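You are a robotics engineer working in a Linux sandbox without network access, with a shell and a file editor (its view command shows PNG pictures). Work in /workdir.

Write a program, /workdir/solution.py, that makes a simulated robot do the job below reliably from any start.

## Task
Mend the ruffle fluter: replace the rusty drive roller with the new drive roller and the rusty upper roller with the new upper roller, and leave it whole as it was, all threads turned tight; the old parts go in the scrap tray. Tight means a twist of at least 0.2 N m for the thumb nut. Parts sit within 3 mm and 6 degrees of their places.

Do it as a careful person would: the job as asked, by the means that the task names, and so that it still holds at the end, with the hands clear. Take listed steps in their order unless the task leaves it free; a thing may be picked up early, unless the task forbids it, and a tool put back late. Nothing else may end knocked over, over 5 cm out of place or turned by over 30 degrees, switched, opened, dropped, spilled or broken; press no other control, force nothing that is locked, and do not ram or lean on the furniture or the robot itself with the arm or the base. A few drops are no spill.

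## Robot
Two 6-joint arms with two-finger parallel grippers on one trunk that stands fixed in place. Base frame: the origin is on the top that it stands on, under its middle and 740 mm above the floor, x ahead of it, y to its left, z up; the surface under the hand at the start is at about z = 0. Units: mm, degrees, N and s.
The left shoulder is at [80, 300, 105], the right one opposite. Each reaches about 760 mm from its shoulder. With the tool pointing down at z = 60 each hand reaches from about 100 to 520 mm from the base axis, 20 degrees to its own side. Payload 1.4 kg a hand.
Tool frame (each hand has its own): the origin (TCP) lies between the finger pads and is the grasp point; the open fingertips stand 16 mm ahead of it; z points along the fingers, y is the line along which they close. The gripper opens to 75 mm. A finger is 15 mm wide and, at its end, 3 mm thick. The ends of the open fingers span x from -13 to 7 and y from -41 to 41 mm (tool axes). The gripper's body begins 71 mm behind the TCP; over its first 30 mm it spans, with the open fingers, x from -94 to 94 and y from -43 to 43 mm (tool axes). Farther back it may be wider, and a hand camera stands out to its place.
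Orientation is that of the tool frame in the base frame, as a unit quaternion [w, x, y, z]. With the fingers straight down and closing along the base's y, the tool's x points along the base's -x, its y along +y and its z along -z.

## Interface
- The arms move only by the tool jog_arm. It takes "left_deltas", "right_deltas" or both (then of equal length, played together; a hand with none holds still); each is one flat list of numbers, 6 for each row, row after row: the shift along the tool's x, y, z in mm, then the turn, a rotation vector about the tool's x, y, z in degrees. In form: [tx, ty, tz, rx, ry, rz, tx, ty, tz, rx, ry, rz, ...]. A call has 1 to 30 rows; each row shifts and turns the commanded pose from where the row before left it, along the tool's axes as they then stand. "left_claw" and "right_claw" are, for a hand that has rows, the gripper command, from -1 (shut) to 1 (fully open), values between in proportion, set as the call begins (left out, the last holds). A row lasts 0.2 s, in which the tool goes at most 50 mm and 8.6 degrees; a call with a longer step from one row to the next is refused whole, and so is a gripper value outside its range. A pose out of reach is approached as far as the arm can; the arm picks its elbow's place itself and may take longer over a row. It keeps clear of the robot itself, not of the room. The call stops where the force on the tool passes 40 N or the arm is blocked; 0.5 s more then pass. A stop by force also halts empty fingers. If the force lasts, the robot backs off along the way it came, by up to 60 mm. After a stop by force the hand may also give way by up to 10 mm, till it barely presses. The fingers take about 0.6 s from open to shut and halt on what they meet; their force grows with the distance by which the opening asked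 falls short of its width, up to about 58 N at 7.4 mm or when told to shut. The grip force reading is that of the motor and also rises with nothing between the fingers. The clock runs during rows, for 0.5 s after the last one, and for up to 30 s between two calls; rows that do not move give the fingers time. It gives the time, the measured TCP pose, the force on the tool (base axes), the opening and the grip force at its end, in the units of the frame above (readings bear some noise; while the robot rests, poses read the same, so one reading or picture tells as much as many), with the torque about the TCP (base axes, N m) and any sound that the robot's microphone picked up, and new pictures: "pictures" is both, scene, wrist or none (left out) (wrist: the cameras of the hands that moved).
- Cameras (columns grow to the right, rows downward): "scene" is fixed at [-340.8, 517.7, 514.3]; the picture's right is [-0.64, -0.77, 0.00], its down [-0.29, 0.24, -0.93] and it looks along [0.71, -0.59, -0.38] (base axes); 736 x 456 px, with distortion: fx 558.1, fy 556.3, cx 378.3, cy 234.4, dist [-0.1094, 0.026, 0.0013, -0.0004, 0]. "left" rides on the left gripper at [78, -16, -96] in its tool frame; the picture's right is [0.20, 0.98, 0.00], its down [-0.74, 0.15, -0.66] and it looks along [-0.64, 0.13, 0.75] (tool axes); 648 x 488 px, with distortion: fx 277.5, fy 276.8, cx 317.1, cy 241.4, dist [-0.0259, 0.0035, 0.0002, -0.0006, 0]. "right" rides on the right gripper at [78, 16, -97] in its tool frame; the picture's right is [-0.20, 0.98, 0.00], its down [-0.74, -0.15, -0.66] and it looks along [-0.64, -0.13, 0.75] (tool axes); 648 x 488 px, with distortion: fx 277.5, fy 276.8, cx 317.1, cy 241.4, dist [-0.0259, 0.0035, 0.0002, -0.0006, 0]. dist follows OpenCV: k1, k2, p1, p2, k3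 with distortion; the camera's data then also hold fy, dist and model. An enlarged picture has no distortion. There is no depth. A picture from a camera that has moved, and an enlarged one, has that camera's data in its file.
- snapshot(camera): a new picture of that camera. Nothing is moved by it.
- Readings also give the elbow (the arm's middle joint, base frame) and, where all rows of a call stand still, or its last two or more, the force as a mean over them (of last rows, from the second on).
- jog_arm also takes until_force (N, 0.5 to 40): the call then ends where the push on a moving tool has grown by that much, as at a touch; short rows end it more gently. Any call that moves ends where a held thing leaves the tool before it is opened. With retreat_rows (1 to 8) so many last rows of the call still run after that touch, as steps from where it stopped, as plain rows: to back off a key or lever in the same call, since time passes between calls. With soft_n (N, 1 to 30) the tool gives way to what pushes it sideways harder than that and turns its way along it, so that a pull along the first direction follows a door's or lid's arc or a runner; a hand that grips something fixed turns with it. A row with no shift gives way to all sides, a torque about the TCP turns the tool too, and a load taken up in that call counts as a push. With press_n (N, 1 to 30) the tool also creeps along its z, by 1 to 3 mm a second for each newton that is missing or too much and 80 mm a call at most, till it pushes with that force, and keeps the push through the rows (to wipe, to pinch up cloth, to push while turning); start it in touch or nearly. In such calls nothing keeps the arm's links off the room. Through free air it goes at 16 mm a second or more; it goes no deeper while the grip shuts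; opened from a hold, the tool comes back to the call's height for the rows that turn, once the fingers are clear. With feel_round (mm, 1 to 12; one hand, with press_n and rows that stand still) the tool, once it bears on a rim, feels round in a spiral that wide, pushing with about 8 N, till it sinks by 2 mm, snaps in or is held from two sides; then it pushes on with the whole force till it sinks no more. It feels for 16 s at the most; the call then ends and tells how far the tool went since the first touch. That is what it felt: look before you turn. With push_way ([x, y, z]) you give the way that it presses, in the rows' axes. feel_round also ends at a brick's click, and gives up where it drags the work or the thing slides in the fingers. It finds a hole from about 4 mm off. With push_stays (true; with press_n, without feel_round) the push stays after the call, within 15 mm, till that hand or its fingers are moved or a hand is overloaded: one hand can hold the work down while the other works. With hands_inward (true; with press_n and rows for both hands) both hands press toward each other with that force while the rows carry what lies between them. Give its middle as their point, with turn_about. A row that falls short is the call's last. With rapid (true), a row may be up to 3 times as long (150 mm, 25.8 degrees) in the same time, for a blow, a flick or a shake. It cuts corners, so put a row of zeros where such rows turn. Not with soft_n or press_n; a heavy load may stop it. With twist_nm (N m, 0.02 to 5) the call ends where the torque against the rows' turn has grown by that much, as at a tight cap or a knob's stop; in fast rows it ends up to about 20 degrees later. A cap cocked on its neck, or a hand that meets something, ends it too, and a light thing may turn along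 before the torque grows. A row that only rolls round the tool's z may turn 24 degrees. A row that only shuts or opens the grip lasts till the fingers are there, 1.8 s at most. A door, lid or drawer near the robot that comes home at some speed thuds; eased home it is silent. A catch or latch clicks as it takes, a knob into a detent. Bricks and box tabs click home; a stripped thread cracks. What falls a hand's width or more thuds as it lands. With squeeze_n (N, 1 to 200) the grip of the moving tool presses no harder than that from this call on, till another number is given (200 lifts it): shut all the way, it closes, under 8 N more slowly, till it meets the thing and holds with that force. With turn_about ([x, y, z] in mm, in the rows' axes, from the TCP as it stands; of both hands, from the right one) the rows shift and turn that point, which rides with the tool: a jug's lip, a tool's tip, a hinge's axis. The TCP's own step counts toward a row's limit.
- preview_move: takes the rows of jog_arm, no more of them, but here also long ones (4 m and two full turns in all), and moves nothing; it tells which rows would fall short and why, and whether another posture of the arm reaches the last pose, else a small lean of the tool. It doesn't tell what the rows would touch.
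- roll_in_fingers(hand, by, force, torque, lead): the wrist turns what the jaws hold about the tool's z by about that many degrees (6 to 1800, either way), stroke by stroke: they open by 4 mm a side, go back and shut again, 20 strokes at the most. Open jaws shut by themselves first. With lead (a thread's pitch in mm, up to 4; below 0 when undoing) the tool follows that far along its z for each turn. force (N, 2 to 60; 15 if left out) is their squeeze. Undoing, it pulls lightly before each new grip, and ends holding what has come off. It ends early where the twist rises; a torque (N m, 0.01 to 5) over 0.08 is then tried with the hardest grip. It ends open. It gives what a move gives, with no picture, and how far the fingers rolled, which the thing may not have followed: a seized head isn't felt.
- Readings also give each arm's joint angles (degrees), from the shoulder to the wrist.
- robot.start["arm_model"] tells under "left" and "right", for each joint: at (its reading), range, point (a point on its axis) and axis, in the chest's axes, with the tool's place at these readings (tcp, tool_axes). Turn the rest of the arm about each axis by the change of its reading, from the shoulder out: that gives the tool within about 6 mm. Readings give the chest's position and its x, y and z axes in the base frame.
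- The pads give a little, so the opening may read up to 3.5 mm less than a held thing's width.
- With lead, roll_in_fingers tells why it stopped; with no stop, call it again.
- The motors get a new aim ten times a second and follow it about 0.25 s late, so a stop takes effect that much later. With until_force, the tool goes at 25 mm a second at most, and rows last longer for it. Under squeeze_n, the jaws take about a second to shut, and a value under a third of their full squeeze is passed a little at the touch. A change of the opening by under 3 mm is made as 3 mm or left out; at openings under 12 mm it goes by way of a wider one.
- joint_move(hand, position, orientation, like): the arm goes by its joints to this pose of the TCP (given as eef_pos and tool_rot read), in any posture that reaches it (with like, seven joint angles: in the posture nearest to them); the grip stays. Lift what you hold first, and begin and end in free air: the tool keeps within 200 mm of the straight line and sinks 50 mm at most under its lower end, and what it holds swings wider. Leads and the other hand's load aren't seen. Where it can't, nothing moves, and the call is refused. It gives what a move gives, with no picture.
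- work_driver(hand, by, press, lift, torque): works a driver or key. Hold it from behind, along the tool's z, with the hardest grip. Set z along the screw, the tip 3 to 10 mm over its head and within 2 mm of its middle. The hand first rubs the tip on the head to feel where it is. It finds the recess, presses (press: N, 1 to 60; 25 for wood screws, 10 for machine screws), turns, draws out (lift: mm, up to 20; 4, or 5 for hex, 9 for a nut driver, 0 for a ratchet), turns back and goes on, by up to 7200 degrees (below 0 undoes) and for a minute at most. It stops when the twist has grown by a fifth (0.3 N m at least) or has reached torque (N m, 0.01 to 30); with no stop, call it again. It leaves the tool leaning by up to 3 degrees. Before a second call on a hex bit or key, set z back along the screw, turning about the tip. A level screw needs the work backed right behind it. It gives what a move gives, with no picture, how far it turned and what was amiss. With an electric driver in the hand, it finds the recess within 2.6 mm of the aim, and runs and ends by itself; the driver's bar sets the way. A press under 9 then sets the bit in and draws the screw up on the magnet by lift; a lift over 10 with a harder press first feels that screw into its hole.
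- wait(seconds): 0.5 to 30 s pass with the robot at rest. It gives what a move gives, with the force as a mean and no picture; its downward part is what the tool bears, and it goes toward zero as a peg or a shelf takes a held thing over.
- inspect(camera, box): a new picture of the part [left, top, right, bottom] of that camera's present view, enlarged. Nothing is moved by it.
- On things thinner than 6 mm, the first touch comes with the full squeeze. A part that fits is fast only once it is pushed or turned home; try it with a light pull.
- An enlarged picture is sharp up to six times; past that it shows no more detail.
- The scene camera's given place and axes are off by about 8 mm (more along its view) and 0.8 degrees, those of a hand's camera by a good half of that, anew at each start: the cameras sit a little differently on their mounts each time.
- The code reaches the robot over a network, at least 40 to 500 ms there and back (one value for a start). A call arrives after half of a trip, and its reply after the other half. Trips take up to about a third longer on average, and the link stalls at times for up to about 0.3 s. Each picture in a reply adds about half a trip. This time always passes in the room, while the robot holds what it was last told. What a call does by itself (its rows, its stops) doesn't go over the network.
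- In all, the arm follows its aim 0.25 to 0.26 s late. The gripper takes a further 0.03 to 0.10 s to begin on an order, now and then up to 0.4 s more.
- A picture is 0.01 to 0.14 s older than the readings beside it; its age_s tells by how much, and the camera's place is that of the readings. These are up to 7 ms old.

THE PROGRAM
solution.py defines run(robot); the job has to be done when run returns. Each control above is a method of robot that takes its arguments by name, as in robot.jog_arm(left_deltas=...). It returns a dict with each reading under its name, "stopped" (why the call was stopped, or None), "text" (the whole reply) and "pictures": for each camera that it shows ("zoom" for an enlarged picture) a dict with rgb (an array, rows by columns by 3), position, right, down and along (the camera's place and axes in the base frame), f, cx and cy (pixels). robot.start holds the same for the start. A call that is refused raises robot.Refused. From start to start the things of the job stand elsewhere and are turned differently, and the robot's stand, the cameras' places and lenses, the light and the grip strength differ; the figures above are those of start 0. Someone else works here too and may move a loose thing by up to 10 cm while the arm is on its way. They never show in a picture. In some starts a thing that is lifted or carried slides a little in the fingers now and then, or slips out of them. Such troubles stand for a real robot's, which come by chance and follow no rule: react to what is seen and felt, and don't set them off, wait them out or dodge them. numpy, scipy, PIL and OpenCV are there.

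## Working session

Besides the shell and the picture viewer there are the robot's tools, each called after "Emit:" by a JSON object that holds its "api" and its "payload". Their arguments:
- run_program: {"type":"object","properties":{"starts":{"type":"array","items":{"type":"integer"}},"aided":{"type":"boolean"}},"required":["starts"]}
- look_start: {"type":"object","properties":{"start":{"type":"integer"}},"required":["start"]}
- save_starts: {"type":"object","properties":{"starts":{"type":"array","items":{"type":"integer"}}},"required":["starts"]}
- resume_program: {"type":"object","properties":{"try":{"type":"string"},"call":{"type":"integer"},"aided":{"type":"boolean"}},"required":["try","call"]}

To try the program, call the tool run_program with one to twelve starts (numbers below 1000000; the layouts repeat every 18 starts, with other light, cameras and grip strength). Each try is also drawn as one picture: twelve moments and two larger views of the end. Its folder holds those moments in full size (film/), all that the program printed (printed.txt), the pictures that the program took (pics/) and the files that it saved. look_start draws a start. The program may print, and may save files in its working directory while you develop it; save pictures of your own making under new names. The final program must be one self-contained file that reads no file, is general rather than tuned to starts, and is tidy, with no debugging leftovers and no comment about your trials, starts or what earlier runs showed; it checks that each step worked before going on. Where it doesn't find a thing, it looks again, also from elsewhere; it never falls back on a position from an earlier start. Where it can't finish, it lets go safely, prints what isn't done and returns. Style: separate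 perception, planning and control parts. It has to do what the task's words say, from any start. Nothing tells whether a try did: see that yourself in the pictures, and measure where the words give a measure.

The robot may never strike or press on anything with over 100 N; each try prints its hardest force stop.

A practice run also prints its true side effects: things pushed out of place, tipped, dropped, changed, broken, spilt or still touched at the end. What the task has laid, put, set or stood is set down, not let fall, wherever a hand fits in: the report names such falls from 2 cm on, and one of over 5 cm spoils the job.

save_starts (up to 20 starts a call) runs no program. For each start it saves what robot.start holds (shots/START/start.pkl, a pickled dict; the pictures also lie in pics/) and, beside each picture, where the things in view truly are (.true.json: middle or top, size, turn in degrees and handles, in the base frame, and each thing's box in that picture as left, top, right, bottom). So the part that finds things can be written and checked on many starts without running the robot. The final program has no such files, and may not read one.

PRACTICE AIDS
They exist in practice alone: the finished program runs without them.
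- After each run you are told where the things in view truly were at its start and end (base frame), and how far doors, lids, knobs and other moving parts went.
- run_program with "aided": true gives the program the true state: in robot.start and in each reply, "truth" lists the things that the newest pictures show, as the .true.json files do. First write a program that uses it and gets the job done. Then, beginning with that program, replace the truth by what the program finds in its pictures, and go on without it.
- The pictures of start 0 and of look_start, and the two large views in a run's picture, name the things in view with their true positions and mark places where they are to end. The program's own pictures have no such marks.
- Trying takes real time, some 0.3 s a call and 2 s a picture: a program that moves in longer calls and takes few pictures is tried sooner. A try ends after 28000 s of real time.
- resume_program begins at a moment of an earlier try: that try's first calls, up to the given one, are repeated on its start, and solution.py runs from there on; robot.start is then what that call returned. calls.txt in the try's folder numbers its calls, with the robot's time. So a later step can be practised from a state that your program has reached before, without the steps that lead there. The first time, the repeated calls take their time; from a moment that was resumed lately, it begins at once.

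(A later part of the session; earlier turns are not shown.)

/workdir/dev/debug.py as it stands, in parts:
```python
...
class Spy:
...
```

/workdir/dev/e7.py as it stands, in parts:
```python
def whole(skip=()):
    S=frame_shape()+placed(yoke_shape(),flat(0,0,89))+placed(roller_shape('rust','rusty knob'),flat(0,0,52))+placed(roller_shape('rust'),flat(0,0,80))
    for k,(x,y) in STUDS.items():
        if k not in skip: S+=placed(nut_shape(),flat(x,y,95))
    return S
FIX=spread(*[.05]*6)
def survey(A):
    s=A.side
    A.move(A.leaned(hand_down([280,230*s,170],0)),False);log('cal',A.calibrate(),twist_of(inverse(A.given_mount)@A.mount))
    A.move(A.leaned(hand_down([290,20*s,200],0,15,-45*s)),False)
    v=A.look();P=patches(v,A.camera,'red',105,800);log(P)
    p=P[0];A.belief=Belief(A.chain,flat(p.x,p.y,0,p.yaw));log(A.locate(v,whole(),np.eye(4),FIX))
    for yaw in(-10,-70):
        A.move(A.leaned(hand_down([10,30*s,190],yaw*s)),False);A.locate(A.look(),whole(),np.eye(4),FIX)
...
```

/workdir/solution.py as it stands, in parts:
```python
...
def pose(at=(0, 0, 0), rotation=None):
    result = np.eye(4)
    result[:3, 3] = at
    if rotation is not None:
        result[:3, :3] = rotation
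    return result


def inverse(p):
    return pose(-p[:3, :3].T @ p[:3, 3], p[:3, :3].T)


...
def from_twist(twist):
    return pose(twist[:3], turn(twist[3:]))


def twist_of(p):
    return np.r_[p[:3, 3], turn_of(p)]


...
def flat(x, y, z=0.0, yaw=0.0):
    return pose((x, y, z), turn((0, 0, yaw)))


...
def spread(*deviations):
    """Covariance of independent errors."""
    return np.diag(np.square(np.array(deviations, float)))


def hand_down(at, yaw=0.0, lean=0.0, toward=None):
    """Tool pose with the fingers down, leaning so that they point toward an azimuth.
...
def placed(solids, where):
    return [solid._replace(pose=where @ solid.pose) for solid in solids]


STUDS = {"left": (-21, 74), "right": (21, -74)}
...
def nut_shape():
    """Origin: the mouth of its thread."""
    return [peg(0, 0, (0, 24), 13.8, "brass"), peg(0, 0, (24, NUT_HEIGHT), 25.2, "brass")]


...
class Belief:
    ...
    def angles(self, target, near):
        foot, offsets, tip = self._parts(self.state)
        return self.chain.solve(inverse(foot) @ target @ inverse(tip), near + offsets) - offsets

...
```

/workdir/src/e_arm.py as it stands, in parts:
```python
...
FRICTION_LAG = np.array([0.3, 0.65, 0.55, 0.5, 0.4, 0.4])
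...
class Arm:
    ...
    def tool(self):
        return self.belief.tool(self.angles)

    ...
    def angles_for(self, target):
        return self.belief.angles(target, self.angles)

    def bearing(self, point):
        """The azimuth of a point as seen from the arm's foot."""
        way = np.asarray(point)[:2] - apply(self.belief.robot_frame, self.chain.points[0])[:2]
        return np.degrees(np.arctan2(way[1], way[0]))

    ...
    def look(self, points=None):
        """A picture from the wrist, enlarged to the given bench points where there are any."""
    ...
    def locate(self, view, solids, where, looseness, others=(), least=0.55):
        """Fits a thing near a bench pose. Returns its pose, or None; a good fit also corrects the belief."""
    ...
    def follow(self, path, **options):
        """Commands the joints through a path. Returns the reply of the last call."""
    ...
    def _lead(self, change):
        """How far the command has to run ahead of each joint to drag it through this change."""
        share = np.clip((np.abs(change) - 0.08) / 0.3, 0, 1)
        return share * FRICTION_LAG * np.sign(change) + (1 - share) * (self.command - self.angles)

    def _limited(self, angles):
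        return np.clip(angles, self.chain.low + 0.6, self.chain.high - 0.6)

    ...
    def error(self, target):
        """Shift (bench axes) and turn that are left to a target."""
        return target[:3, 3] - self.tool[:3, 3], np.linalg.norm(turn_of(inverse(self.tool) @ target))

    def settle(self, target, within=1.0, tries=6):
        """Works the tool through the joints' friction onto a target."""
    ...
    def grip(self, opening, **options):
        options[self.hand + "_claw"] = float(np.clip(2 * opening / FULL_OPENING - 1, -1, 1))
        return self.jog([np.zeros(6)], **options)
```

```bash
cd /workdir && cat src/e_arm.py dev/debug.py dev/e7.py dev/mk.sh dev/lib.py dev/mont.py
```

```text
# ================================================================ control: one arm and its camera

class Trouble(Exception):
    """A step did not work."""


FRICTION_LAG = np.array([0.3, 0.65, 0.55, 0.5, 0.4, 0.4])
FULL_OPENING = 75.0


class Arm:
    def __init__(self, robot, hand):
        self.robot, self.hand = robot, hand
        self.side = 1 if hand == "left" else -1
        self.chain = Chain(robot.start, hand)
        self.belief = Belief(self.chain, np.eye(4))
        self.angles = self.chain.rest.copy()
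        self.note(robot.start)
        self.command = self.angles.copy()
        self.given_mount = inverse(camera_pose(robot.start["pictures"][hand])) @ reading_pose(robot.start, hand)
        self.mount = self.given_mount

    # ---- readings

    def note(self, reply):
        self.opening = reply[self.hand + "_opening"]
        self.force = np.array(reply[self.hand + "_contact_force"])
        self._read(reading_pose(reply, self.hand))
        return reply

    def _read(self, tool):
        angles = self.chain.solve(tool, self.angles)
        self.belief.moved(angles - self.angles)
        self.angles = angles

    @property
    def tool(self):
        return self.belief.tool(self.angles)

    @property
    def camera(self):
        return self.tool @ inverse(self.mount)

    def angles_for(self, target):
        return self.belief.angles(target, self.angles)

    def bearing(self, point):
        """The azimuth of a point as seen from the arm's foot."""
        way = np.asarray(point)[:2] - apply(self.belief.robot_frame, self.chain.points[0])[:2]
        return np.degrees(np.arctan2(way[1], way[0]))

    def leaned(self, target, margin=3.0):
        """The target, leaning outward no more than the wrist needs to reach it."""
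        bearing = np.radians(self.bearing(target[:3, 3]))
        for lean in range(45):
            rotation = turn(lean * np.array([np.sin(bearing), -np.cos(bearing), 0]))
            candidate = pose(target[:3, 3], rotation @ target[:3, :3])
            if self.chain.margin(self.angles_for(candidate)) >= margin:
                return candidate
        raise Trouble("a place is out of reach")

    # ---- pictures

    def look(self, points=None):
        """A picture from the wrist, enlarged to the given bench points where there are any."""
        if points is None:
            picture = self.robot.snapshot(camera=self.hand)["pictures"][self.hand]
        else:
            picture = self.robot.inspect(camera=self.hand, box=self._box_round(points))["pictures"]["zoom"]
        self._read(camera_pose(picture) @ self.given_mount)
        view = View(picture)
        view.hide_gripper(self.mount, self.opening)
        return view

    def _box_round(self, points):
        wide = View(self.robot.start["pictures"][self.hand])
        pixels = np.clip(wide.project(apply(inverse(self.camera), points)), 0, wide.size)
        size = wide.size * np.clip((np.ptp(pixels, axis=0) / wide.size).max() * 1.1, 1 / 6, 1)
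        corner = np.clip((pixels.min(0) + pixels.max(0) - size) / 2, 0, wide.size - size)
        return [int(value) for value in (*corner, *(corner + size))]

    def calibrate(self):
        """Finds how the camera sits on its mount from the outline of the fingers."""
        tips = [on_finger(FINGER_OUTLINE, side, self.opening + 30) for side in (-1, 1)]
        view = self.look(apply(self.tool, np.vstack(tips + [[(20, 0, 30)]])))
        view.free[:] = 1
        lever = adjoint(inverse(self.given_mount))
        found = match(view, lambda tool: finger_edges(view, tool, self.opening), self.given_mount,
                      lever @ spread(3.5, 3.5, 5, 0.3, 0.3, 0.3) @ lever.T)
        if found.score > 0.6:
            self.mount = found.pose
        return found.score > 0.6

    def locate(self, view, solids, where, looseness, others=(), least=0.55):
        """Fits a thing near a bench pose. Returns its pose, or None; a good fit also corrects the belief."""
        prior = inverse(self.camera) @ where
        lever = -adjoint(inverse(where) @ self.tool) @ self.belief.sensitivity(self.angles)
        expected = lever @ self.belief.covariance @ lever.T + looseness
        found = match(view, edges_of(view, solids, placed(others, inverse(self.camera))), prior, expected)
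        if found.score < least:
            return None
        self.belief.learn(lever, expected, twist_of(inverse(prior) @ found.pose), found.covariance)
        return self.camera @ found.pose

    # ---- motion

    def jog(self, rows, **options):
        options[self.hand + "_deltas"] = [float(value) for row in rows for value in row]
        return self.note(self.robot.jog_arm(**options))

    def follow(self, path, **options):
        """Commands the joints through a path. Returns the reply of the last call."""
        tools = [self.chain.forward(angles)[0] for angles in [self.command, *path]]
        rows = [twist_of(inverse(a) @ b) for a, b in zip(tools, tools[1:])]
        for first in range(0, len(rows), 30):
            reply = self.jog(rows[first:first + 30], **options)
            if reply["stopped"]:
                self.command = self.angles.copy()
                return reply
        self.command = self.angles + np.clip(path[-1] - self.angles, -1.6 * FRICTION_LAG, 1.6 * FRICTION_LAG)
        return reply

    def _lead(self, change):
        """How far the command has to run ahead of each joint to drag it through this change."""
        share = np.clip((np.abs(change) - 0.08) / 0.3, 0, 1)
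        return share * FRICTION_LAG * np.sign(change) + (1 - share) * (self.command - self.angles)

    def _limited(self, angles):
        return np.clip(angles, self.chain.low + 0.6, self.chain.high - 0.6)

    def move(self, target, straight=True, stride=20.0, **options):
        """Takes the tool to a bench pose, along a line or by even joint motion, so many mm in a row."""
        start, goal = self.tool, self.angles_for(target)
        twist = twist_of(inverse(start) @ target)
        count = int(np.ceil(max(np.linalg.norm(twist[:3]) / stride, np.linalg.norm(twist[3:]) / 6, 1)))
        shares = np.arange(1, count + 1) / count
        if straight:
            path = [self.angles_for(start @ from_twist(twist * share)) for share in shares]
        else:
            path = [self.angles + (goal - self.angles) * share for share in shares]
        lead = self._lead(goal - self.angles)
        return self.follow([self._limited(angles + lead) for angles in path], **options)

    def error(self, target):
        """Shift (bench axes) and turn that are left to a target."""
        return target[:3, 3] - self.tool[:3, 3], np.linalg.norm(turn_of(inverse(self.tool) @ target))

    def settle(self, target, within=1.0, tries=6):
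        """Works the tool through the joints' friction onto a target."""
        for _ in range(tries):
            shift, twist = self.error(target)
            if np.linalg.norm(shift * (1, 1, 0.5)) < within and twist < 0.7 * max(within, 1):
                return True
            change = self.angles_for(target) - self.angles
            if np.abs(change).max() > 2:
                self.move(target)
            else:
                self.follow([self._limited(self.command + 0.9 * change)])
        return False

    def grip(self, opening, **options):
        options[self.hand + "_claw"] = float(np.clip(2 * opening / FULL_OPENING - 1, -1, 1))
        return self.jog([np.zeros(6)], **options)


# ---- development hooks
import pickle as _pk, os as _os, time as _time
_LOG=open('log.txt','w')
np.set_printoptions(suppress=True,linewidth=200,precision=2)
class Spy:
    def __init__(s,robot): s._r=robot;s.start=robot.start;s.Refused=robot.Refused;s.n=0;s.last=robot.start
    def __getattr__(s,name):
        f=getattr(s._r,name)
        def call(**kw):
            o=f(**kw);s.n+=1
            if name not in('snapshot','inspect'):
                s.last=o;h='left' if 'left_deltas' in kw or kw.get('hand')=='left' else 'right'
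                extra=[l for l in o['text'].split('\n') if not l.startswith(('left_','right_','chest','time_s')) and 'joints allow' not in l]
                k={a:(b if 'deltas' not in a else (len(b)//6,np.reshape(b,(-1,6)).sum(0).round(1).tolist())) for a,b in kw.items()}
                log(f"  #{s.n} t{o.get('time_s')} {name} {k} -> p{o.get(h+'_eef_pos')} F{o.get(h+'_contact_force')} M{o.get(h+'_ft_torque')} op{o.get(h+'_opening')} g{o.get(h+'_gripper_force')} {o['stopped'] or ''} {' | '.join(extra)}")
            else: s.pic=next(iter(o['pictures'].values()))
            return o
        return call
def log(*a): print(*a,file=_LOG,flush=True)
_match=match;_edges_of=edges_of;_N=[0]
def edges_of(view,solids,others=()):
    f=_edges_of(view,solids,others);f.args=([tuple(s) for s in solids],[tuple(s) for s in others]);return f
def match(view,edges_at,prior,cov):
    t=_time.time();m=_match(view,edges_at,prior,cov);_N[0]+=1;_os.makedirs('fits',exist_ok=True)
    log(f'  fit{_N[0]} score {m.score:.2f} n{m.count} f{view.focal:.0f} d{twist_of(inverse(prior)@m.pose).round(1)} sd{np.sqrt(np.diag(m.covariance)).round(1)} {_time.time()-t:.1f}s')
    im=((view.rgb/255.)**.7*255).astype(np.uint8)
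    for p in edges_at(m.pose).pixels: cv2.circle(im,tuple((p*8).astype(int)),8,(0,255,255),-1,cv2.LINE_AA,3)
    cv2.imwrite(f'fits/{_N[0]:03d}.jpg',im[...,::-1])
    if hasattr(edges_at,'args'):
        _pk.dump(dict(png=cv2.imencode('.png',view.rgb)[1],free=cv2.imencode('.png',view.free)[1],f=view.focal,c=view.centre,args=edges_at.args,prior=prior,cov=cov,found=tuple(m)),open(f'fits/{_N[0]:03d}.pkl','wb'))
    return m
def whole(skip=()):
    S=frame_shape()+placed(yoke_shape(),flat(0,0,89))+placed(roller_shape('rust','rusty knob'),flat(0,0,52))+placed(roller_shape('rust'),flat(0,0,80))
    for k,(x,y) in STUDS.items():
        if k not in skip: S+=placed(nut_shape(),flat(x,y,95))
    return S
FIX=spread(*[.05]*6)
def survey(A):
    s=A.side
    A.move(A.leaned(hand_down([280,230*s,170],0)),False);log('cal',A.calibrate(),twist_of(inverse(A.given_mount)@A.mount))
    A.move(A.leaned(hand_down([290,20*s,200],0,15,-45*s)),False)
    v=A.look();P=patches(v,A.camera,'red',105,800);log(P)
    p=P[0];A.belief=Belief(A.chain,flat(p.x,p.y,0,p.yaw));log(A.locate(v,whole(),np.eye(4),FIX))
    for yaw in(-10,-70):
        A.move(A.leaned(hand_down([10,30*s,190],yaw*s)),False);A.locate(A.look(),whole(),np.eye(4),FIX)
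def run(robot):
    robot=Spy(robot);A=Arm(robot,'left');survey(A)
    x,y=STUDS['left'];yaw=A.bearing([x,y])
    A.grip(44)
    T=A.leaned(hand_down([x,y,152],yaw),1);A.move(T,False);A.settle(T);A.locate(A.look(),whole(),np.eye(4),FIX)
    T=A.leaned(hand_down([x,y,131],yaw),1);A.move(T,stride=8);A.settle(T);A.locate(A.look(),whole(),np.eye(4),FIX);A.settle(T)
    log('tool',A.tool,A.angles);A.look([[x,y,100],[x+20,y+20,140],[x-20,y-20,140]])
    for i in range(5):
        A.note(robot.roll_in_fingers(hand='left',by=-720,lead=-1.0,force=25,torque=1.0));A.command=A.angles.copy()
        log('tool',A.tool[:3,3],A.tool[:3,2],yaw_of(A.tool),A.angles);A.look([[x,y,95],[x+20,y+20,140],[x-20,y-20,140]])
        log([t for t in robot.last.get('truth',[]) if t['name']=='thumb nut'])
        if A.opening<27:break
#!/bin/bash
cd /workdir; cat src/[a-e]_*.py dev/debug.py dev/$1 > solution.py
import glob,pickle,sys
sys.path.insert(0,'/workdir/dev')
for _f in sorted(glob.glob('/workdir/src/[a-y]_*.py')): exec(compile(open(_f).read(),_f,'exec'))
np.set_printoptions(suppress=True,linewidth=200,precision=2)
from mont import mont
def overlay(view,edges,k=1,col=(0,255,255),im=None,gamma=1):
    if im is None: im=cv2.resize(((view.rgb/255.)**gamma*255).astype(np.uint8),None,fx=k,fy=k,interpolation=cv2.INTER_CUBIC)
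    for p in edges.pixels: cv2.circle(im,tuple(((p+.5)*k*8-4).astype(int)),8,col,-1,cv2.LINE_AA,3)
    return im
def reading(r,h):
    w,x,y,z=r[h+'_tool_rot'];return pose(r[h+'_eef_pos'],Rotation.from_quat([x,y,z,w]).as_matrix())
def calib(pic,r,h):
    v=View(pic);nom=inverse(camera_pose(pic))@reading(r,h);op=r[h+'_opening']
    A=adjoint(inverse(nom));m=match(v,lambda T:finger_edges(v,T,op),nom,A@spread(4,4,4,.3,.3,.3)@A.T)
    return v,nom,m
import sys,glob
from PIL import Image,ImageDraw
def mont(fs,out,cols=2,w=648,h=488):
    W=Image.new('RGB',(w*cols,h*((len(fs)+cols-1)//cols)))
    for i,f in enumerate(fs):
        im=(Image.open(f) if isinstance(f,str) else Image.fromarray(f)).convert('RGB').resize((w,h),Image.LANCZOS)
        ImageDraw.Draw(im).text((3,3),f.split('/')[-1] if isinstance(f,str) else str(i),fill=(255,255,0))
        W.paste(im,((i%cols)*w,(i//cols)*h))
    W.save(out)
if __name__=='__main__':
    c=int(sys.argv[1]); w=int(sys.argv[2]); mont(sys.argv[3:],'/workdir/pics/m.png',c,w,w*488//648)
```

```bash
cd /workdir && ls runs runs/009_start6 runs/009_start6/pics runs/009_start6/fits; cat runs/009_start6/log.txt | cut -c1-420; python3 dev/mont.py 3 600 runs/009_start6/pics/*zoom.png
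```

```text
runs:
002_start1
003_start3
004_start11
005_start11
006_start11
007_start11
008_start1
008_start5
009_start6

runs/009_start6:
calls.txt
film
film.png
fits
log.txt
pics
printed.txt
solution.py

runs/009_start6/fits:
001.jpg
002.jpg
002.pkl
003.jpg
003.pkl
004.jpg
004.pkl
005.jpg
005.pkl
006.jpg
006.pkl

runs/009_start6/pics:
000_left.json
000_left.png
000_right.json
000_right.png
000_scene.json
000_scene.png
002_zoom.json
002_zoom.png
005_left.json
005_left.png
007_left.json
007_left.png
010_left.json
010_left.png
020_left.json
020_left.png
024_left.json
024_left.png
027_zoom.json
027_zoom.png
030_zoom.json
030_zoom.png
032_zoom.json
032_zoom.png
035_zoom.json
035_zoom.png
037_zoom.json
037_zoom.png
040_zoom.json
040_zoom.png
  #1 t2.3 jog_arm {'left_deltas': (8, [122.7, -63.4, -54.8, -0.8, -1.2, 0.1])} -> p[281.3, 229.5, 167.6] F[5.8, 0.1, 2.4] M[-0.07, 0.01, -0.08] op75.0 g0.1  
  fit1 score 0.95 n164 f344 d[ 0.9  3.9 -2.6 -0.2 -0.1 -0. ] sd[0.2 0.1 0.3 0.2 0.2 0.2] 0.0s
cal True [ 0.87  3.86 -2.57 -0.16 -0.1  -0.02]
  #3 t5.7 jog_arm {'left_deltas': (11, [-18.8, -216.4, -14.4, 10.8, -10.2, -0.5])} -> p[288.1, 19.2, 199.1] F[-1.7, 2.0, -1.2] M[0.05, 0.07, -0.04] op75.0 g0.0  
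[Patch(x=np.float64(297.04387568299967), y=np.float64(-4.440619531876223), yaw=-1.7357025146484375, length=147.3868865966797, width=48.46260070800781)]
  fit2 score 0.85 n717 f278 d[ 9.6  4.2 -1.7 -0.3  1.1 -0.2] sd[0.1 0.1 0.2 0.1 0.1 0.1] 1.6s
[[ 1.   -0.    0.    0.02]
 [ 0.    1.   -0.    0.06]
 [-0.    0.    1.    0.27]
 [ 0.    0.    0.    1.  ]]
  #5 t9.1 jog_arm {'left_deltas': (2, [-27.3, 18.9, 14.2, -1.7, 4.5, 11.8])} -> p[320.9, 30.5, 188.8] F[-1.3, 0.4, -1.0] M[0.04, -0.07, 0.11] op75.0 g0.0  
  fit3 score 0.82 n603 f278 d[-0.1  1.9  1.  -0.1  0.2  0.2] sd[0.1 0.1 0.2 0.1 0.1 0.1] 0.5s
  #7 t13.0 jog_arm {'left_deltas': (10, [-4.0, 3.1, 1.9, 0.1, -1.8, 60.3])} -> p[324.2, 30.8, 187.4] F[0.5, -0.2, 1.0] M[0.11, 0.1, 0.09] op75.0 g0.1  
  fit4 score 0.77 n614 f278 d[-2.   0.7  0.5 -0.1  0.4 -0.3] sd[0.1 0.2 0.2 0.1 0.1 0.1] 0.5s
  #9 t15.1 jog_arm {'left_claw': 0.17333333333333334, 'left_deltas': (1, [0.0, 0.0, 0.0, 0.0, 0.0, 0.0])} -> p[324.0, 30.5, 187.1] F[-2.3, 2.8, -2.1] M[0.02, 0.04, 0.05] op44.1 g0.1  
  #10 t16.9 jog_arm {'left_deltas': (5, [65.7, -11.2, 23.1, 4.1, 12.7, -28.1])} -> p[290.2, 74.8, 150.7] F[6.4, -5.7, 3.2] M[0.03, -0.04, -0.1] op44.1 g0.0  
  #11 t17.9 jog_arm {'left_deltas': (1, [-0.9, 2.7, -1.4, -0.1, -0.5, -0.1])} -> p[291.1, 76.6, 152.3] F[-1.1, -1.2, -0.2] M[-0.06, -0.07, 0.01] op44.1 g0.1  
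  #12 t18.9 jog_arm {'left_deltas': (1, [-1.5, 1.0, 0.2, -0.2, -0.3, 0.1])} -> p[292.2, 77.6, 152.0] F[1.1, 0.0, -0.2] M[-0.03, -0.05, -0.04] op44.1 g0.1  
  #13 t19.9 jog_arm {'left_deltas': (1, [-1.5, -0.4, -0.1, -0.1, -0.3, 0.4])} -> p[291.8, 77.5, 152.0] F[-3.6, 3.4, -3.8] M[-0.02, -0.05, 0.0] op44.1 g0.0  
  #14 t20.8 jog_arm {'left_deltas': (1, [-1.6, -0.2, -0.1, -0.2, -0.4, 0.4])} -> p[292.3, 77.1, 151.9] F[1.6, -1.1, -0.5] M[0.0, 0.02, 0.04] op44.1 g0.1  
  #15 t22.0 jog_arm {'left_deltas': (1, [-1.1, -0.3, -0.2, -0.1, -0.0, 0.2])} -> p[292.6, 77.0, 152.0] F[2.9, -4.3, 2.4] M[0.06, 0.03, 0.05] op44.1 g0.1  
  #16 t23.0 jog_arm {'left_deltas': (1, [-0.9, -0.5, -0.1, -0.1, 0.0, -0.0])} -> p[292.2, 76.6, 152.2] F[-1.8, 0.9, -2.2] M[-0.02, 0.0, 0.0] op44.1 g0.1  
  fit5 score 0.85 n630 f278 d[-2.8 -0.3 -0.8 -0.2  0.3 -0.2] sd[0.1 0.1 0.2 0.1 0.1 0.1] 0.5s
  #18 t25.3 jog_arm {'left_deltas': (3, [4.1, -2.7, 24.2, 0.6, 0.4, 0.3])} -> p[289.4, 77.5, 128.3] F[3.2, -2.6, 1.9] M[0.11, 0.0, 0.05] op44.1 g0.0  
  #19 t26.3 jog_arm {'left_deltas': (1, [-1.5, -0.5, -1.6, 0.1, -0.6, 0.0])} -> p[291.0, 76.2, 129.6] F[4.2, -2.0, 1.5] M[0.06, -0.02, 0.03] op44.1 g0.0  
  fit6 score 0.81 n585 f278 d[-0.6 -1.1  0.5 -0.2 -0.  -0.1] sd[0.1 0.1 0.2 0.1 0.1 0.1] 0.4s
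  #21 t28.1 jog_arm {'left_deltas': (1, [-0.1, -1.2, -0.9, 0.2, 0.0, 0.2])} -> p[290.5, 76.0, 129.7] F[2.7, -2.4, 1.0] M[0.08, -0.02, 0.0] op44.1 g0.2  
  #22 t29.1 jog_arm {'left_deltas': (1, [0.2, -1.1, -0.5, 0.1, -0.0, 0.1])} -> p[289.5, 75.2, 129.8] F[1.8, -1.5, -0.7] M[0.0, 0.0, -0.04] op44.1 g0.0  
tool [[ -0.73   0.69   0.   -20.42]
 [  0.69   0.73   0.    74.44]
 [  0.     0.    -1.   130.56]
 [  0.     0.     0.     1.  ]] [43.71 21.28 78.18 81.07 88.2  -1.72]
  #24 t79.6 roll_in_fingers {'hand': 'left', 'by': -720, 'lead': -1.0, 'force': 25, 'torque': 1.0} -> p[294.4, 72.5, 123.6] F[2.7, -1.4, -0.5] M[0.09, -0.09, 0.06] op41.1 g21.7 the grip shut on nothing fingers rolled: -100.0 | strokes: 2 | stopped: the grip shut on nothing
tool [-14.62  74.39 124.56] [ 0.02 -0.02 -1.  ] 83.07622371506551 [ 36.18   5.61  99.44  73.69  87.82 117.44]
[{'name': 'thumb nut', 'centre': [289.0, 74.0, 112.0], 'size': [26.0, 26.0, 34.0], 'yaw': 8.0, 'tilt': 0, 'foot_top_z': [95.0, 129.0]}, {'name': 'thumb nut', 'centre': [331.0, -74.0, 112.0], 'size': [26.0, 26.0, 34.0], 'yaw': -89.0, 'tilt': 0, 'foot_top_z': [95.0, 129.0]}]
  #26 t82.3 roll_in_fingers {'hand': 'left', 'by': -720, 'lead': -1.0, 'force': 25, 'torque': 1.0} -> p[294.5, 72.6, 123.6] F[3.1, -1.4, -0.2] M[0.06, -0.09, 0.1] op40.8 g26.6 the jaws are shut, and hold nothing fingers rolled: 0.0 | strokes: 0 | stopped: the jaws are shut, and hold nothing
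tool [-14.52  74.49 124.56] [ 0.02 -0.02 -1.  ] 83.0701416919699 [ 36.15   5.62  99.44  73.69  87.82 117.42]
[{'name': 'thumb nut', 'centre': [289.0, 74.0, 112.0], 'size': [26.0, 26.0, 34.0], 'yaw': 8.0, 'tilt': 0, 'foot_top_z': [95.0, 129.0]}, {'name': 'thumb nut', 'centre': [331.0, -74.0, 112.0], 'size': [26.0, 26.0, 34.0], 'yaw': -89.0, 'tilt': 0, 'foot_top_z': [95.0, 129.0]}]
  #28 t85.0 roll_in_fingers {'hand': 'left', 'by': -720, 'lead': -1.0, 'force': 25, 'torque': 1.0} -> p[294.7, 72.8, 123.6] F[4.5, -2.1, 0.8] M[0.09, -0.08, 0.01] op40.8 g25.9 the jaws are shut, and hold nothing fingers rolled: 0.0 | strokes: 0 | stopped: the jaws are shut, and hold nothing
tool [-14.33  74.7  124.57] [ 0.02 -0.02 -1.  ] 83.13659230306372 [ 36.09   5.51  99.57  73.55  87.79 117.43]
[{'name': 'thumb nut', 'centre': [289.0, 74.0, 112.0], 'size': [26.0, 26.0, 34.0], 'yaw': 8.0, 'tilt': 0, 'foot_top_z': [95.0, 129.0]}, {'name': 'thumb nut', 'centre': [331.0, -74.0, 112.0], 'size': [26.0, 26.0, 34.0], 'yaw': -89.0, 'tilt': 0, 'foot_top_z': [95.0, 129.0]}]
  #30 t87.7 roll_in_fingers {'hand': 'left', 'by': -720, 'lead': -1.0, 'force': 25, 'torque': 1.0} -> p[294.9, 73.0, 123.6] F[3.1, -2.4, 0.9] M[0.05, -0.14, 0.04] op40.8 g25.3 the jaws are shut, and hold nothing fingers rolled: 0.0 | strokes: 0 | stopped: the jaws are shut, and hold nothing
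tool [-13.7   75.36 124.57] [ 0.02 -0.02 -1.  ] 83.2329531265379 [ 36.03   5.52  99.56  73.55  87.79 117.38]
[{'name': 'thumb nut', 'centre': [289.0, 74.0, 112.0], 'size': [26.0, 26.0, 34.0], 'yaw': 8.0, 'tilt': 0, 'foot_top_z': [95.0, 129.0]}, {'name': 'thumb nut', 'centre': [331.0, -74.0, 112.0], 'size': [26.0, 26.0, 34.0], 'yaw': -89.0, 'tilt': 0, 'foot_top_z': [95.0, 129.0]}]
  #32 t90.3 roll_in_fingers {'hand': 'left', 'by': -720, 'lead': -1.0, 'force': 25, 'torque': 1.0} -> p[294.9, 73.0, 123.6] F[2.8, -3.1, 1.0] M[0.07, -0.15, 0.01] op40.8 g26.5 the jaws are shut, and hold nothing fingers rolled: 0.0 | strokes: 0 | stopped: the jaws are shut, and hold nothing
tool [-13.4   75.66 124.58] [ 0.02 -0.02 -1.  ] 83.41521296435906 [ 36.1    5.49  99.58  73.54  87.9  117.53]
[{'name': 'thumb nut', 'centre': [289.0, 74.0, 112.0], 'size': [26.0, 26.0, 34.0], 'yaw': 8.0, 'tilt': 0, 'foot_top_z': [95.0, 129.0]}, {'name': 'thumb nut', 'centre': [331.0, -74.0, 112.0], 'size': [26.0, 26.0, 34.0], 'yaw': -89.0, 'tilt': 0, 'foot_top_z': [95.0, 129.0]}]
```

View /workdir/pics/m.png

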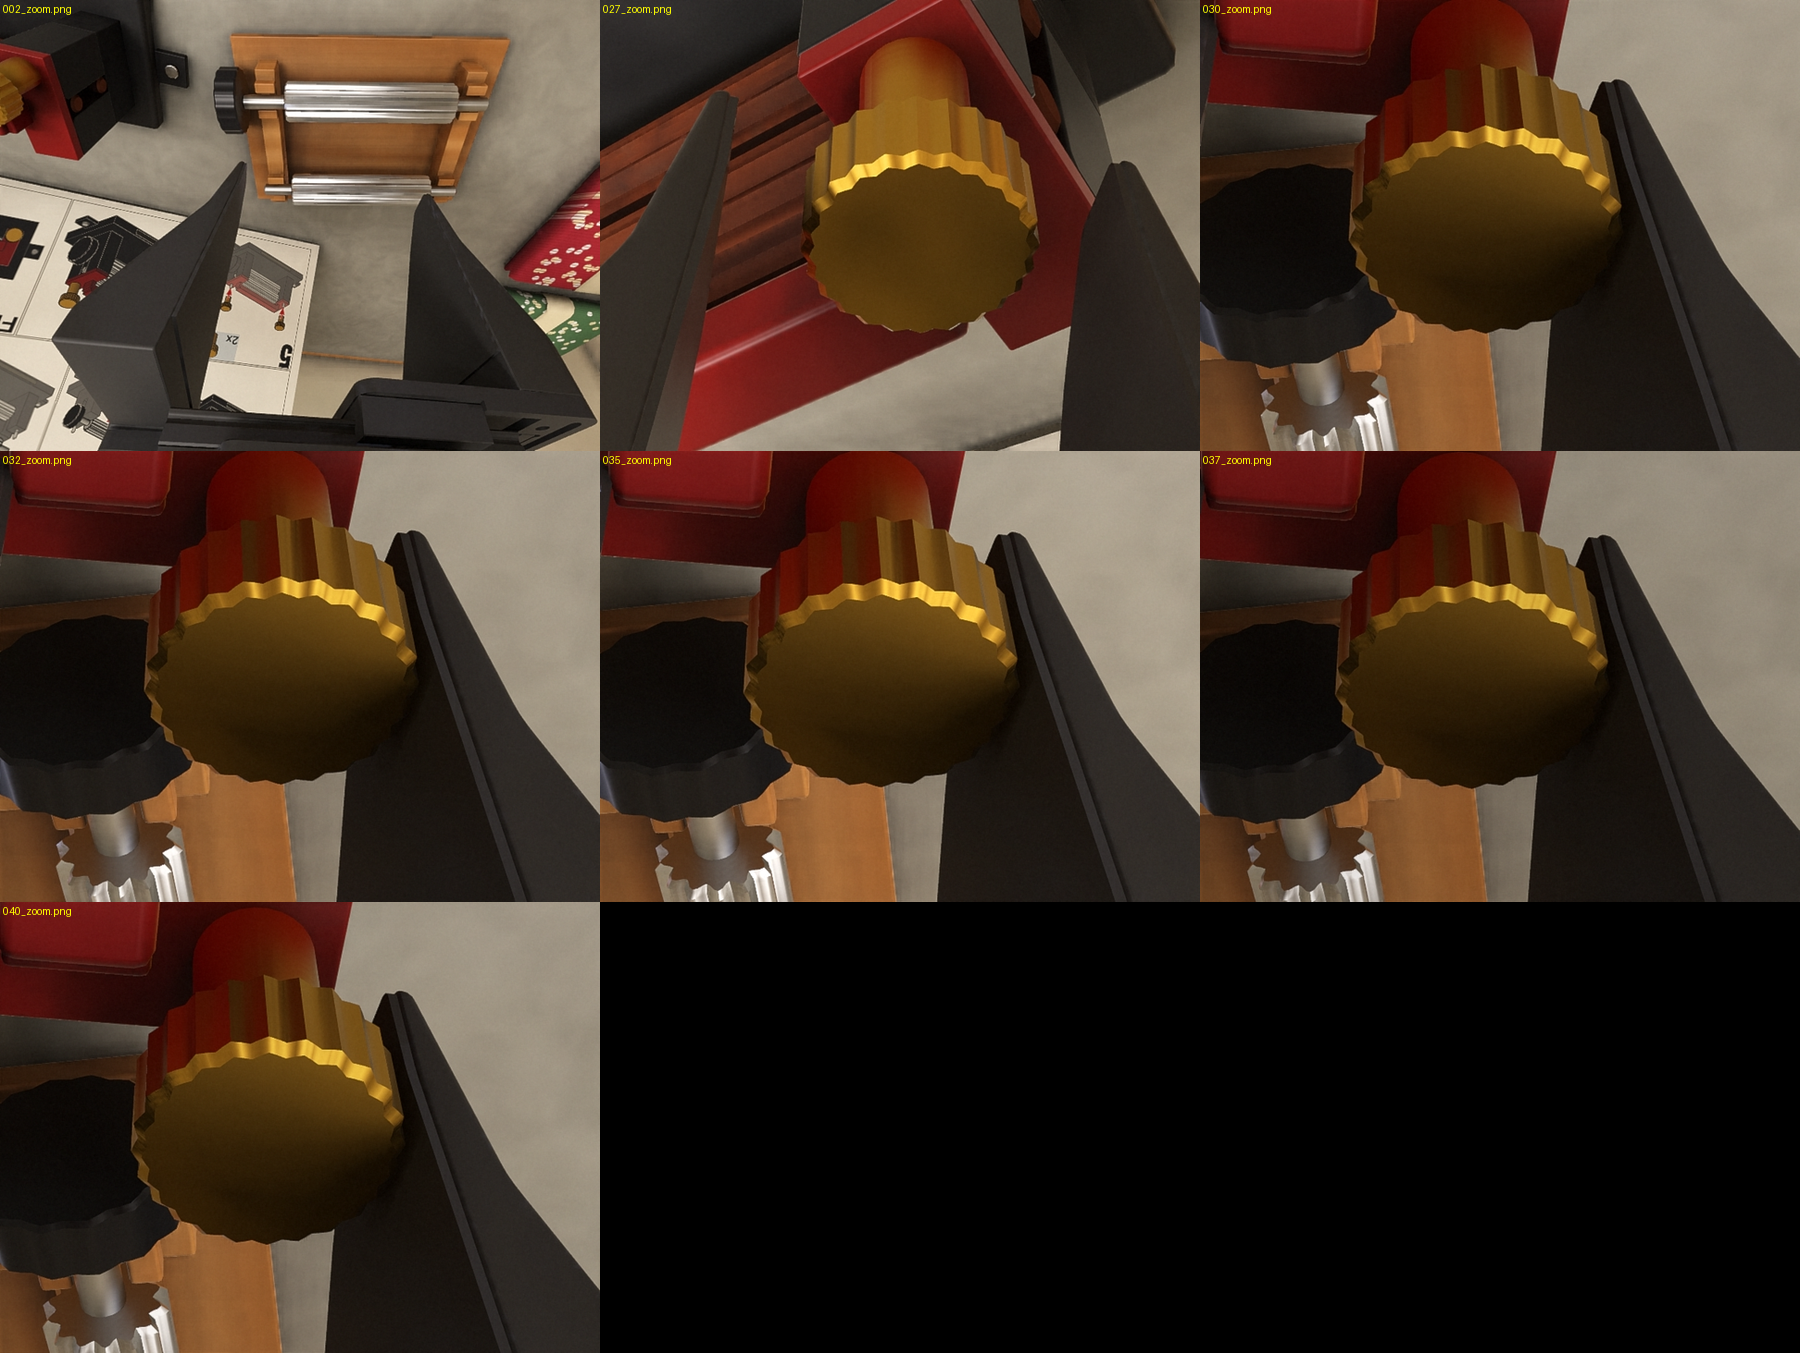

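View /workdir/start0/pics/000_scene.png

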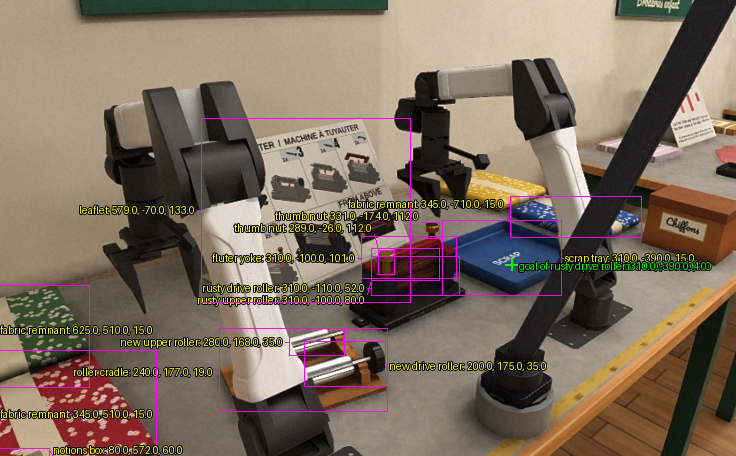

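```bash
cd /workdir && cut -c1-150 runs/009_start6/calls.txt | head -50; cat runs/009_start6/pics/005_left.json; python3 - <<'E'
import json,glob
for s in (0,4,5,16,12):
    seen={}
    for f in glob.glob(f'shots/{s}/**/*.true.json',recursive=True):
        d=json.load(open(f))
        for t in (d if isinstance(d,list) else d.get('things',d)):
            seen[(t['name'],str(t.get('centre')))]=t
    print('--',s)
    for t in seen.values():
        if s==0 or t['name'] in('leaflet','roller cradle','fluter yoke'): print({k:v for k,v in t.items() if k!='box'})
E
```

```text
1 2.3 s jog_arm
2 2.5 s inspect
3 5.7 s jog_arm
4 6.0 s snapshot
5 9.1 s jog_arm
6 9.4 s snapshot
7 13.0 s jog_arm
8 13.2 s snapshot
9 15.1 s jog_arm
10 16.9 s jog_arm
11 17.9 s jog_arm
12 18.9 s jog_arm
13 19.9 s jog_arm
14 20.8 s jog_arm
15 22.0 s jog_arm
16 23.0 s jog_arm
17 23.3 s snapshot
18 25.3 s jog_arm
19 26.3 s jog_arm
20 26.6 s snapshot
21 28.1 s jog_arm
22 29.1 s jog_arm
23 29.4 s inspect
24 79.6 s roll_in_fingers
25 79.9 s inspect
26 82.3 s roll_in_fingers
27 82.6 s inspect
28 85.0 s roll_in_fingers
29 85.2 s inspect
30 87.7 s roll_in_fingers
31 87.9 s inspect
32 90.3 s roll_in_fingers
33 90.6 s inspect
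{"position": [193.9, 20.5, 281.2], "right": [-0.1783, 0.9597, -0.2171], "down": [0.6155, 0.2809, 0.7364], "along": [0.7677, -0.0024, -0.6408], "f": 277.5, "cx": 317.1, "cy": 241.4, "fy": 276.8, "dist": [-0.0259, 0.0035, 0.0002, -0.0006, 0], "model": "radial", "age_s": 0.02}-- 0
{'name': 'new drive roller', 'centre': [200.0, 175.0, 35.0], 'size': [46.0, 46.0, 190.0], 'yaw': 168.0, 'tilt': 90, 'foot_top_z': [9.0, 61.0]}
{'name': 'new upper roller', 'centre': [280.0, 168.0, 35.0], 'size': [28.0, 28.0, 170.0], 'yaw': 168.0, 'tilt': 90, 'foot_top_z': [19.0, 51.0]}
{'name': 'fluter yoke', 'centre': [310.0, -100.0, 101.0], 'size': [170.0, 60.0, 24.0], 'yaw': -90.0, 'tilt': 0, 'foot_top_z': [89.0, 113.0]}
{'name': 'thumb nut', 'centre': [289.0, -26.0, 112.0], 'size': [26.0, 26.0, 34.0], 'yaw': -90.0, 'tilt': 0, 'foot_top_z': [95.0, 129.0]}
{'name': 'thumb nut', 'centre': [331.0, -174.0, 112.0], 'size': [26.0, 26.0, 34.0], 'yaw': -90.0, 'tilt': 0, 'foot_top_z': [95.0, 129.0]}
{'name': 'rusty drive roller', 'centre': [310.0, -110.0, 52.0], 'size': [46.0, 46.0, 190.0], 'yaw': 179.0, 'tilt': 90, 'foot_top_z': [29.0, 75.0]}
{'name': 'rusty upper roller', 'centre': [310.0, -100.0, 80.0], 'size': [28.0, 28.0, 170.0], 'yaw': -177.0, 'tilt': 90, 'foot_top_z': [66.0, 94.0]}
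{'name': 'scrap tray', 'top': [310.0, -390.0, 4.0], 'size': [240.0, 210.0], 'yaw': -90.0}
{'name': 'scrap tray', 'centre': [310.0, -390.0, 15.0], 'size': [250.0, 220.0, 30.0], 'yaw': -90.0, 'tilt': 0, 'foot_top_z': [0.0, 30.0]}
{'name': 'roller cradle', 'centre': [240.0, 177.0, 19.0], 'size': [200.0, 150.0, 37.0], 'yaw': -102.0, 'tilt': 0, 'foot_top_z': [0.0, 37.0]}
{'name': 'fabric remnant', 'centre': [345.0, 510.0, 15.0], 'size': [220.0, 240.0, 30.0], 'yaw': -88.0, 'tilt': 0, 'foot_top_z': [0.0, 30.0]}
{'name': 'leaflet', 'centre': [579.0, -70.0, 133.0], 'size': [420.0, 193.0, 265.0], 'yaw': -83.0, 'tilt': 0, 'foot_top_z': [0.0, 265.0]}
{'name': 'fabric remnant', 'centre': [625.0, 510.0, 15.0], 'size': [220.0, 240.0, 30.0], 'yaw': -91.0, 'tilt': 0, 'foot_top_z': [0.0, 30.0]}
{'name': 'notions box', 'centre': [80.0, 572.0, 60.0], 'size': [170.0, 115.0, 120.0], 'yaw': 0.0, 'tilt': 0, 'foot_top_z': [0.0, 120.0]}
{'name': 'fabric remnant', 'centre': [345.0, -710.0, 15.0], 'size': [220.0, 240.0, 30.0], 'yaw': -93.0, 'tilt': 0, 'foot_top_z': [0.0, 30.0]}
-- 4
{'name': 'fluter yoke', 'centre': [310.0, 50.0, 101.0], 'size': [170.0, 60.0, 24.0], 'yaw': -90.0, 'tilt': 0, 'foot_top_z': [89.0, 113.0]}
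{'name': 'roller cradle', 'centre': [393.0, 348.0, 19.0], 'size': [200.0, 150.0, 37.0], 'yaw': -99.0, 'tilt': 0, 'foot_top_z': [0.0, 37.0]}
{'name': 'leaflet', 'centre': [616.0, -63.0, 133.0], 'size': [420.0, 193.0, 265.0], 'yaw': -83.0, 'tilt': 0, 'foot_top_z': [0.0, 265.0]}
-- 5
{'name': 'fluter yoke', 'centre': [260.0, -50.0, 101.0], 'size': [170.0, 60.0, 24.0], 'yaw': -90.0, 'tilt': 0, 'foot_top_z': [89.0, 113.0]}
{'name': 'roller cradle', 'centre': [250.0, 251.0, 19.0], 'size': [200.0, 150.0, 37.0], 'yaw': -55.0, 'tilt': 0, 'foot_top_z': [0.0, 37.0]}
{'name': 'leaflet', 'centre': [573.0, -31.0, 133.0], 'size': [420.0, 193.0, 265.0], 'yaw': -104.0, 'tilt': 0, 'foot_top_z': [0.0, 265.0]}
-- 16
{'name': 'fluter yoke', 'centre': [260.0, -100.0, 101.0], 'size': [170.0, 60.0, 24.0], 'yaw': -90.0, 'tilt': 0, 'foot_top_z': [89.0, 113.0]}
{'name': 'roller cradle', 'centre': [269.0, 187.0, 19.0], 'size': [200.0, 150.0, 37.0], 'yaw': -55.0, 'tilt': 0, 'foot_top_z': [0.0, 37.0]}
{'name': 'leaflet', 'centre': [538.0, 2.0, 133.0], 'size': [420.0, 193.0, 265.0], 'yaw': -87.0, 'tilt': 0, 'foot_top_z': [0.0, 265.0]}
-- 12
{'name': 'fluter yoke', 'centre': [260.0, 50.0, 101.0], 'size': [170.0, 60.0, 24.0], 'yaw': -90.0, 'tilt': 0, 'foot_top_z': [89.0, 113.0]}
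{'name': 'roller cradle', 'centre': [293.0, 328.0, 19.0], 'size': [200.0, 150.0, 37.0], 'yaw': -101.0, 'tilt': 0, 'foot_top_z': [0.0, 37.0]}
{'name': 'leaflet', 'centre': [576.0, 114.0, 133.0], 'size': [420.0, 193.0, 265.0], 'yaw': -95.0, 'tilt': 0, 'foot_top_z': [0.0, 265.0]}
```

```bash
cd /workdir && python3 - <<'E'
import re
s=open('src/e_arm.py').read()
a=s.index('    def _lead(self, change):'); b=s.index('    def error(self, target):')
s=s[:a]+'''    def _limited(self, angles):
        return np.clip(angles, self.chain.low + 0.6, self.chain.high - 0.6)

    def _drag(self, path, **options):
        """Takes the joints through a path, with the command running ahead of them by their friction."""
        commands, lead = [], self.command - self.angles
        for before, after in zip([self.angles, *path], path):
            lead = np.clip(lead + 3 * (after - before), -FRICTION_LAG, FRICTION_LAG)
            commands.append(self._limited(after + lead))
        return self.follow(commands, **options)

    def sweep(self, poses, **options):
        """Takes the tool through bench poses, one for each row."""
        path = [self.angles]
        for target in poses:
            path.append(self.belief.angles(target, path[-1]))
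        return self._drag(path[1:], **options)

    def move(self, target, straight=True, stride=20.0, **options):
        """Takes the tool to a bench pose, along a line or by even joint motion, so many mm in a row."""
        start = self.tool
        twist = twist_of(inverse(start) @ target)
        count = int(np.ceil(max(np.linalg.norm(twist[:3]) / stride, np.linalg.norm(twist[3:]) / 6, 1)))
        shares = np.arange(1, count + 1) / count
        if straight:
            return self.sweep([start @ from_twist(twist * share) for share in shares], **options)
        change = self.angles_for(target) - self.angles
        return self._drag([self.angles + change * share for share in shares], **options)

'''+s[b:]
open('src/e_arm.py','w').write(s)
d=open('dev/debug.py').read()
d=d.replace("            o=f(**kw);s.n+=1\n","            o=f(**kw);s.n+=1;_rec(s.n,name,kw,o)\n            if 'truth' in o: s.truth=o['truth']\n")
d=d.replace("def log(*a)",'''def _rec(n,name,kw,o):
    _os.makedirs('rec',exist_ok=True);o=dict(o)
    if o.get('pictures'): o['pictures']={k:{**p,'rgb':cv2.imencode('.jpg',np.asarray(p['rgb']),[1,97,cv2.IMWRITE_JPEG_SAMPLING_FACTOR,cv2.IMWRITE_JPEG_SAMPLING_FACTOR_444])[1]} for k,p in o['pictures'].items()}
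    _pk.dump((name,kw,o),open(f'rec/{n:04d}.pkl','wb'))
class _P(_pk.Pickler):
    def persistent_id(s,o):
        if isinstance(o,Spy): return 'robot'
    def reducer_override(s,o):
        if isinstance(o,type) and globals().get(o.__name__) is o and o.__module__==Spy.__module__: return (_cls,(o.__name__,))
        return NotImplemented
_cls=str
def _enc(o,seen):
    if isinstance(o,Spy): return ('@robot',)
    if isinstance(o,tuple) and hasattr(o,'_fields'): return ('@nt',type(o).__name__,[_enc(x,seen) for x in o])
    if isinstance(o,(list,tuple)): return ('@seq',type(o).__name__,[_enc(x,seen) for x in o])
    if isinstance(o,dict): return ('@dict',[(k,_enc(v,seen)) for k,v in o.items()])
    if type(o).__module__==Spy.__module__ and hasattr(o,'__dict__'):
        if id(o) in seen: return ('@ref',id(o))
        seen.add(id(o));return ('@obj',id(o),type(o).__name__,[(k,_enc(v,seen)) for k,v in o.__dict__.items()])
    return ('@raw',o)
def _dec(e,robot,seen):
    k=e[0]
    if k=='@robot': return robot
    if k=='@nt': return globals()[e[1]](*[_dec(x,robot,seen) for x in e[2]])
    if k=='@seq': return {'list':list,'tuple':tuple}[e[1]](_dec(x,robot,seen) for x in e[2])
    if k=='@dict': return {a:_dec(v,robot,seen) for a,v in e[1]}
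    if k=='@ref': return seen[e[1]]
    if k=='@obj':
        o=seen[e[1]]=object.__new__(globals()[e[2]])
        for a,v in e[3]: o.__dict__[a]=_dec(v,robot,seen)
        return o
    return e[1]
def save(robot,name,state):
    _os.makedirs('ck',exist_ok=True);log(f'CHECKPOINT {name} call {robot.n}')
    _pk.dump((robot.n,robot.start,_N[0],_enc(state,set())),open(f'ck/{name}.pkl','wb'))
def load(robot,run,name):
    robot.n,robot.start,_N[0],e=_pk.load(open(f'/workdir/runs/{run}/ck/{name}.pkl','rb'));return _dec(e,robot,{})
def log(*a)''')
a=d.index('class _P(');b=d.index('def _enc')
d=d[:a]+d[b:]
open('dev/debug.py','w').write(d)
e=open('dev/e7.py').read()
open('dev/common.py','w').write(e[:e.index('def run(robot)')])
open('dev/mk.sh','w').write('#!/bin/bash\ncd /workdir; cat src/[a-e]_*.py dev/debug.py dev/common.py dev/$1 > solution.py\n')
E
cat > dev/e8.py <<'E'
def about(x,y,z,yaw,lean): return hand_down([x,y,z],yaw,lean)@pose((-1.5,0,-10))
def run(robot):
    robot=Spy(robot);A=Arm(robot,'left');survey(A)
    x,y=STUDS['left'];mid=A.bearing([x,y]);L=5;H=64
    A.grip(44)
    T=about(x,y,145,mid-H,L);A.move(T,False);A.settle(T,2);A.locate(A.look(),whole(),np.eye(4),FIX)
    T=about(x,y,124,mid-H,L);A.move(T,stride=8);A.locate(A.look(),whole(),np.eye(4),FIX);A.settle(T)
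    save(robot,'nut',A)
    z=124
    for i in range(9):
        log('before',A.error(about(x,y,z,mid-H,L)))
        A.grip(0,squeeze_n=30);z0=A.tool[2,3];log('shut',A.error(about(x,y,z,mid-H,L)))
        A.sweep([about(x,y,z+5*s,mid-H+2*H*s,L) for s in np.linspace(0,1,18)[1:]]);log('turned',A.error(about(x,y,z,mid+H,L)),'rise',A.tool[2,3]-z0)
        if A.tool[2,3]-z0>4: break
        A.grip(44)
        A.sweep([about(x,y,z,mid+H-2*H*s,L) for s in np.linspace(0,1,18)[1:]])
        A.locate(A.look(),whole(['left']),np.eye(4),FIX,others=placed(nut_shape(),flat(x,y,z-29)))
        n=A.locate(A.look([[x,y,95],[x+20,y+20,140],[x-20,y-20,140]]),nut_shape(),flat(x,y,z-29),spread(.05,.05,2,.05,.05,.05),whole(['left']))
        log('nut',None if n is None else n[:3,3],[t for t in robot.truth if t['name']=='thumb nut'][:1])
        if n is not None: z=n[2,3]+29
    save(robot,'end',(A,z))
E
dev/mk.sh e8.py; python3 -c "import ast;ast.parse(open('solution.py').read())"
```

```text
(no output)
```

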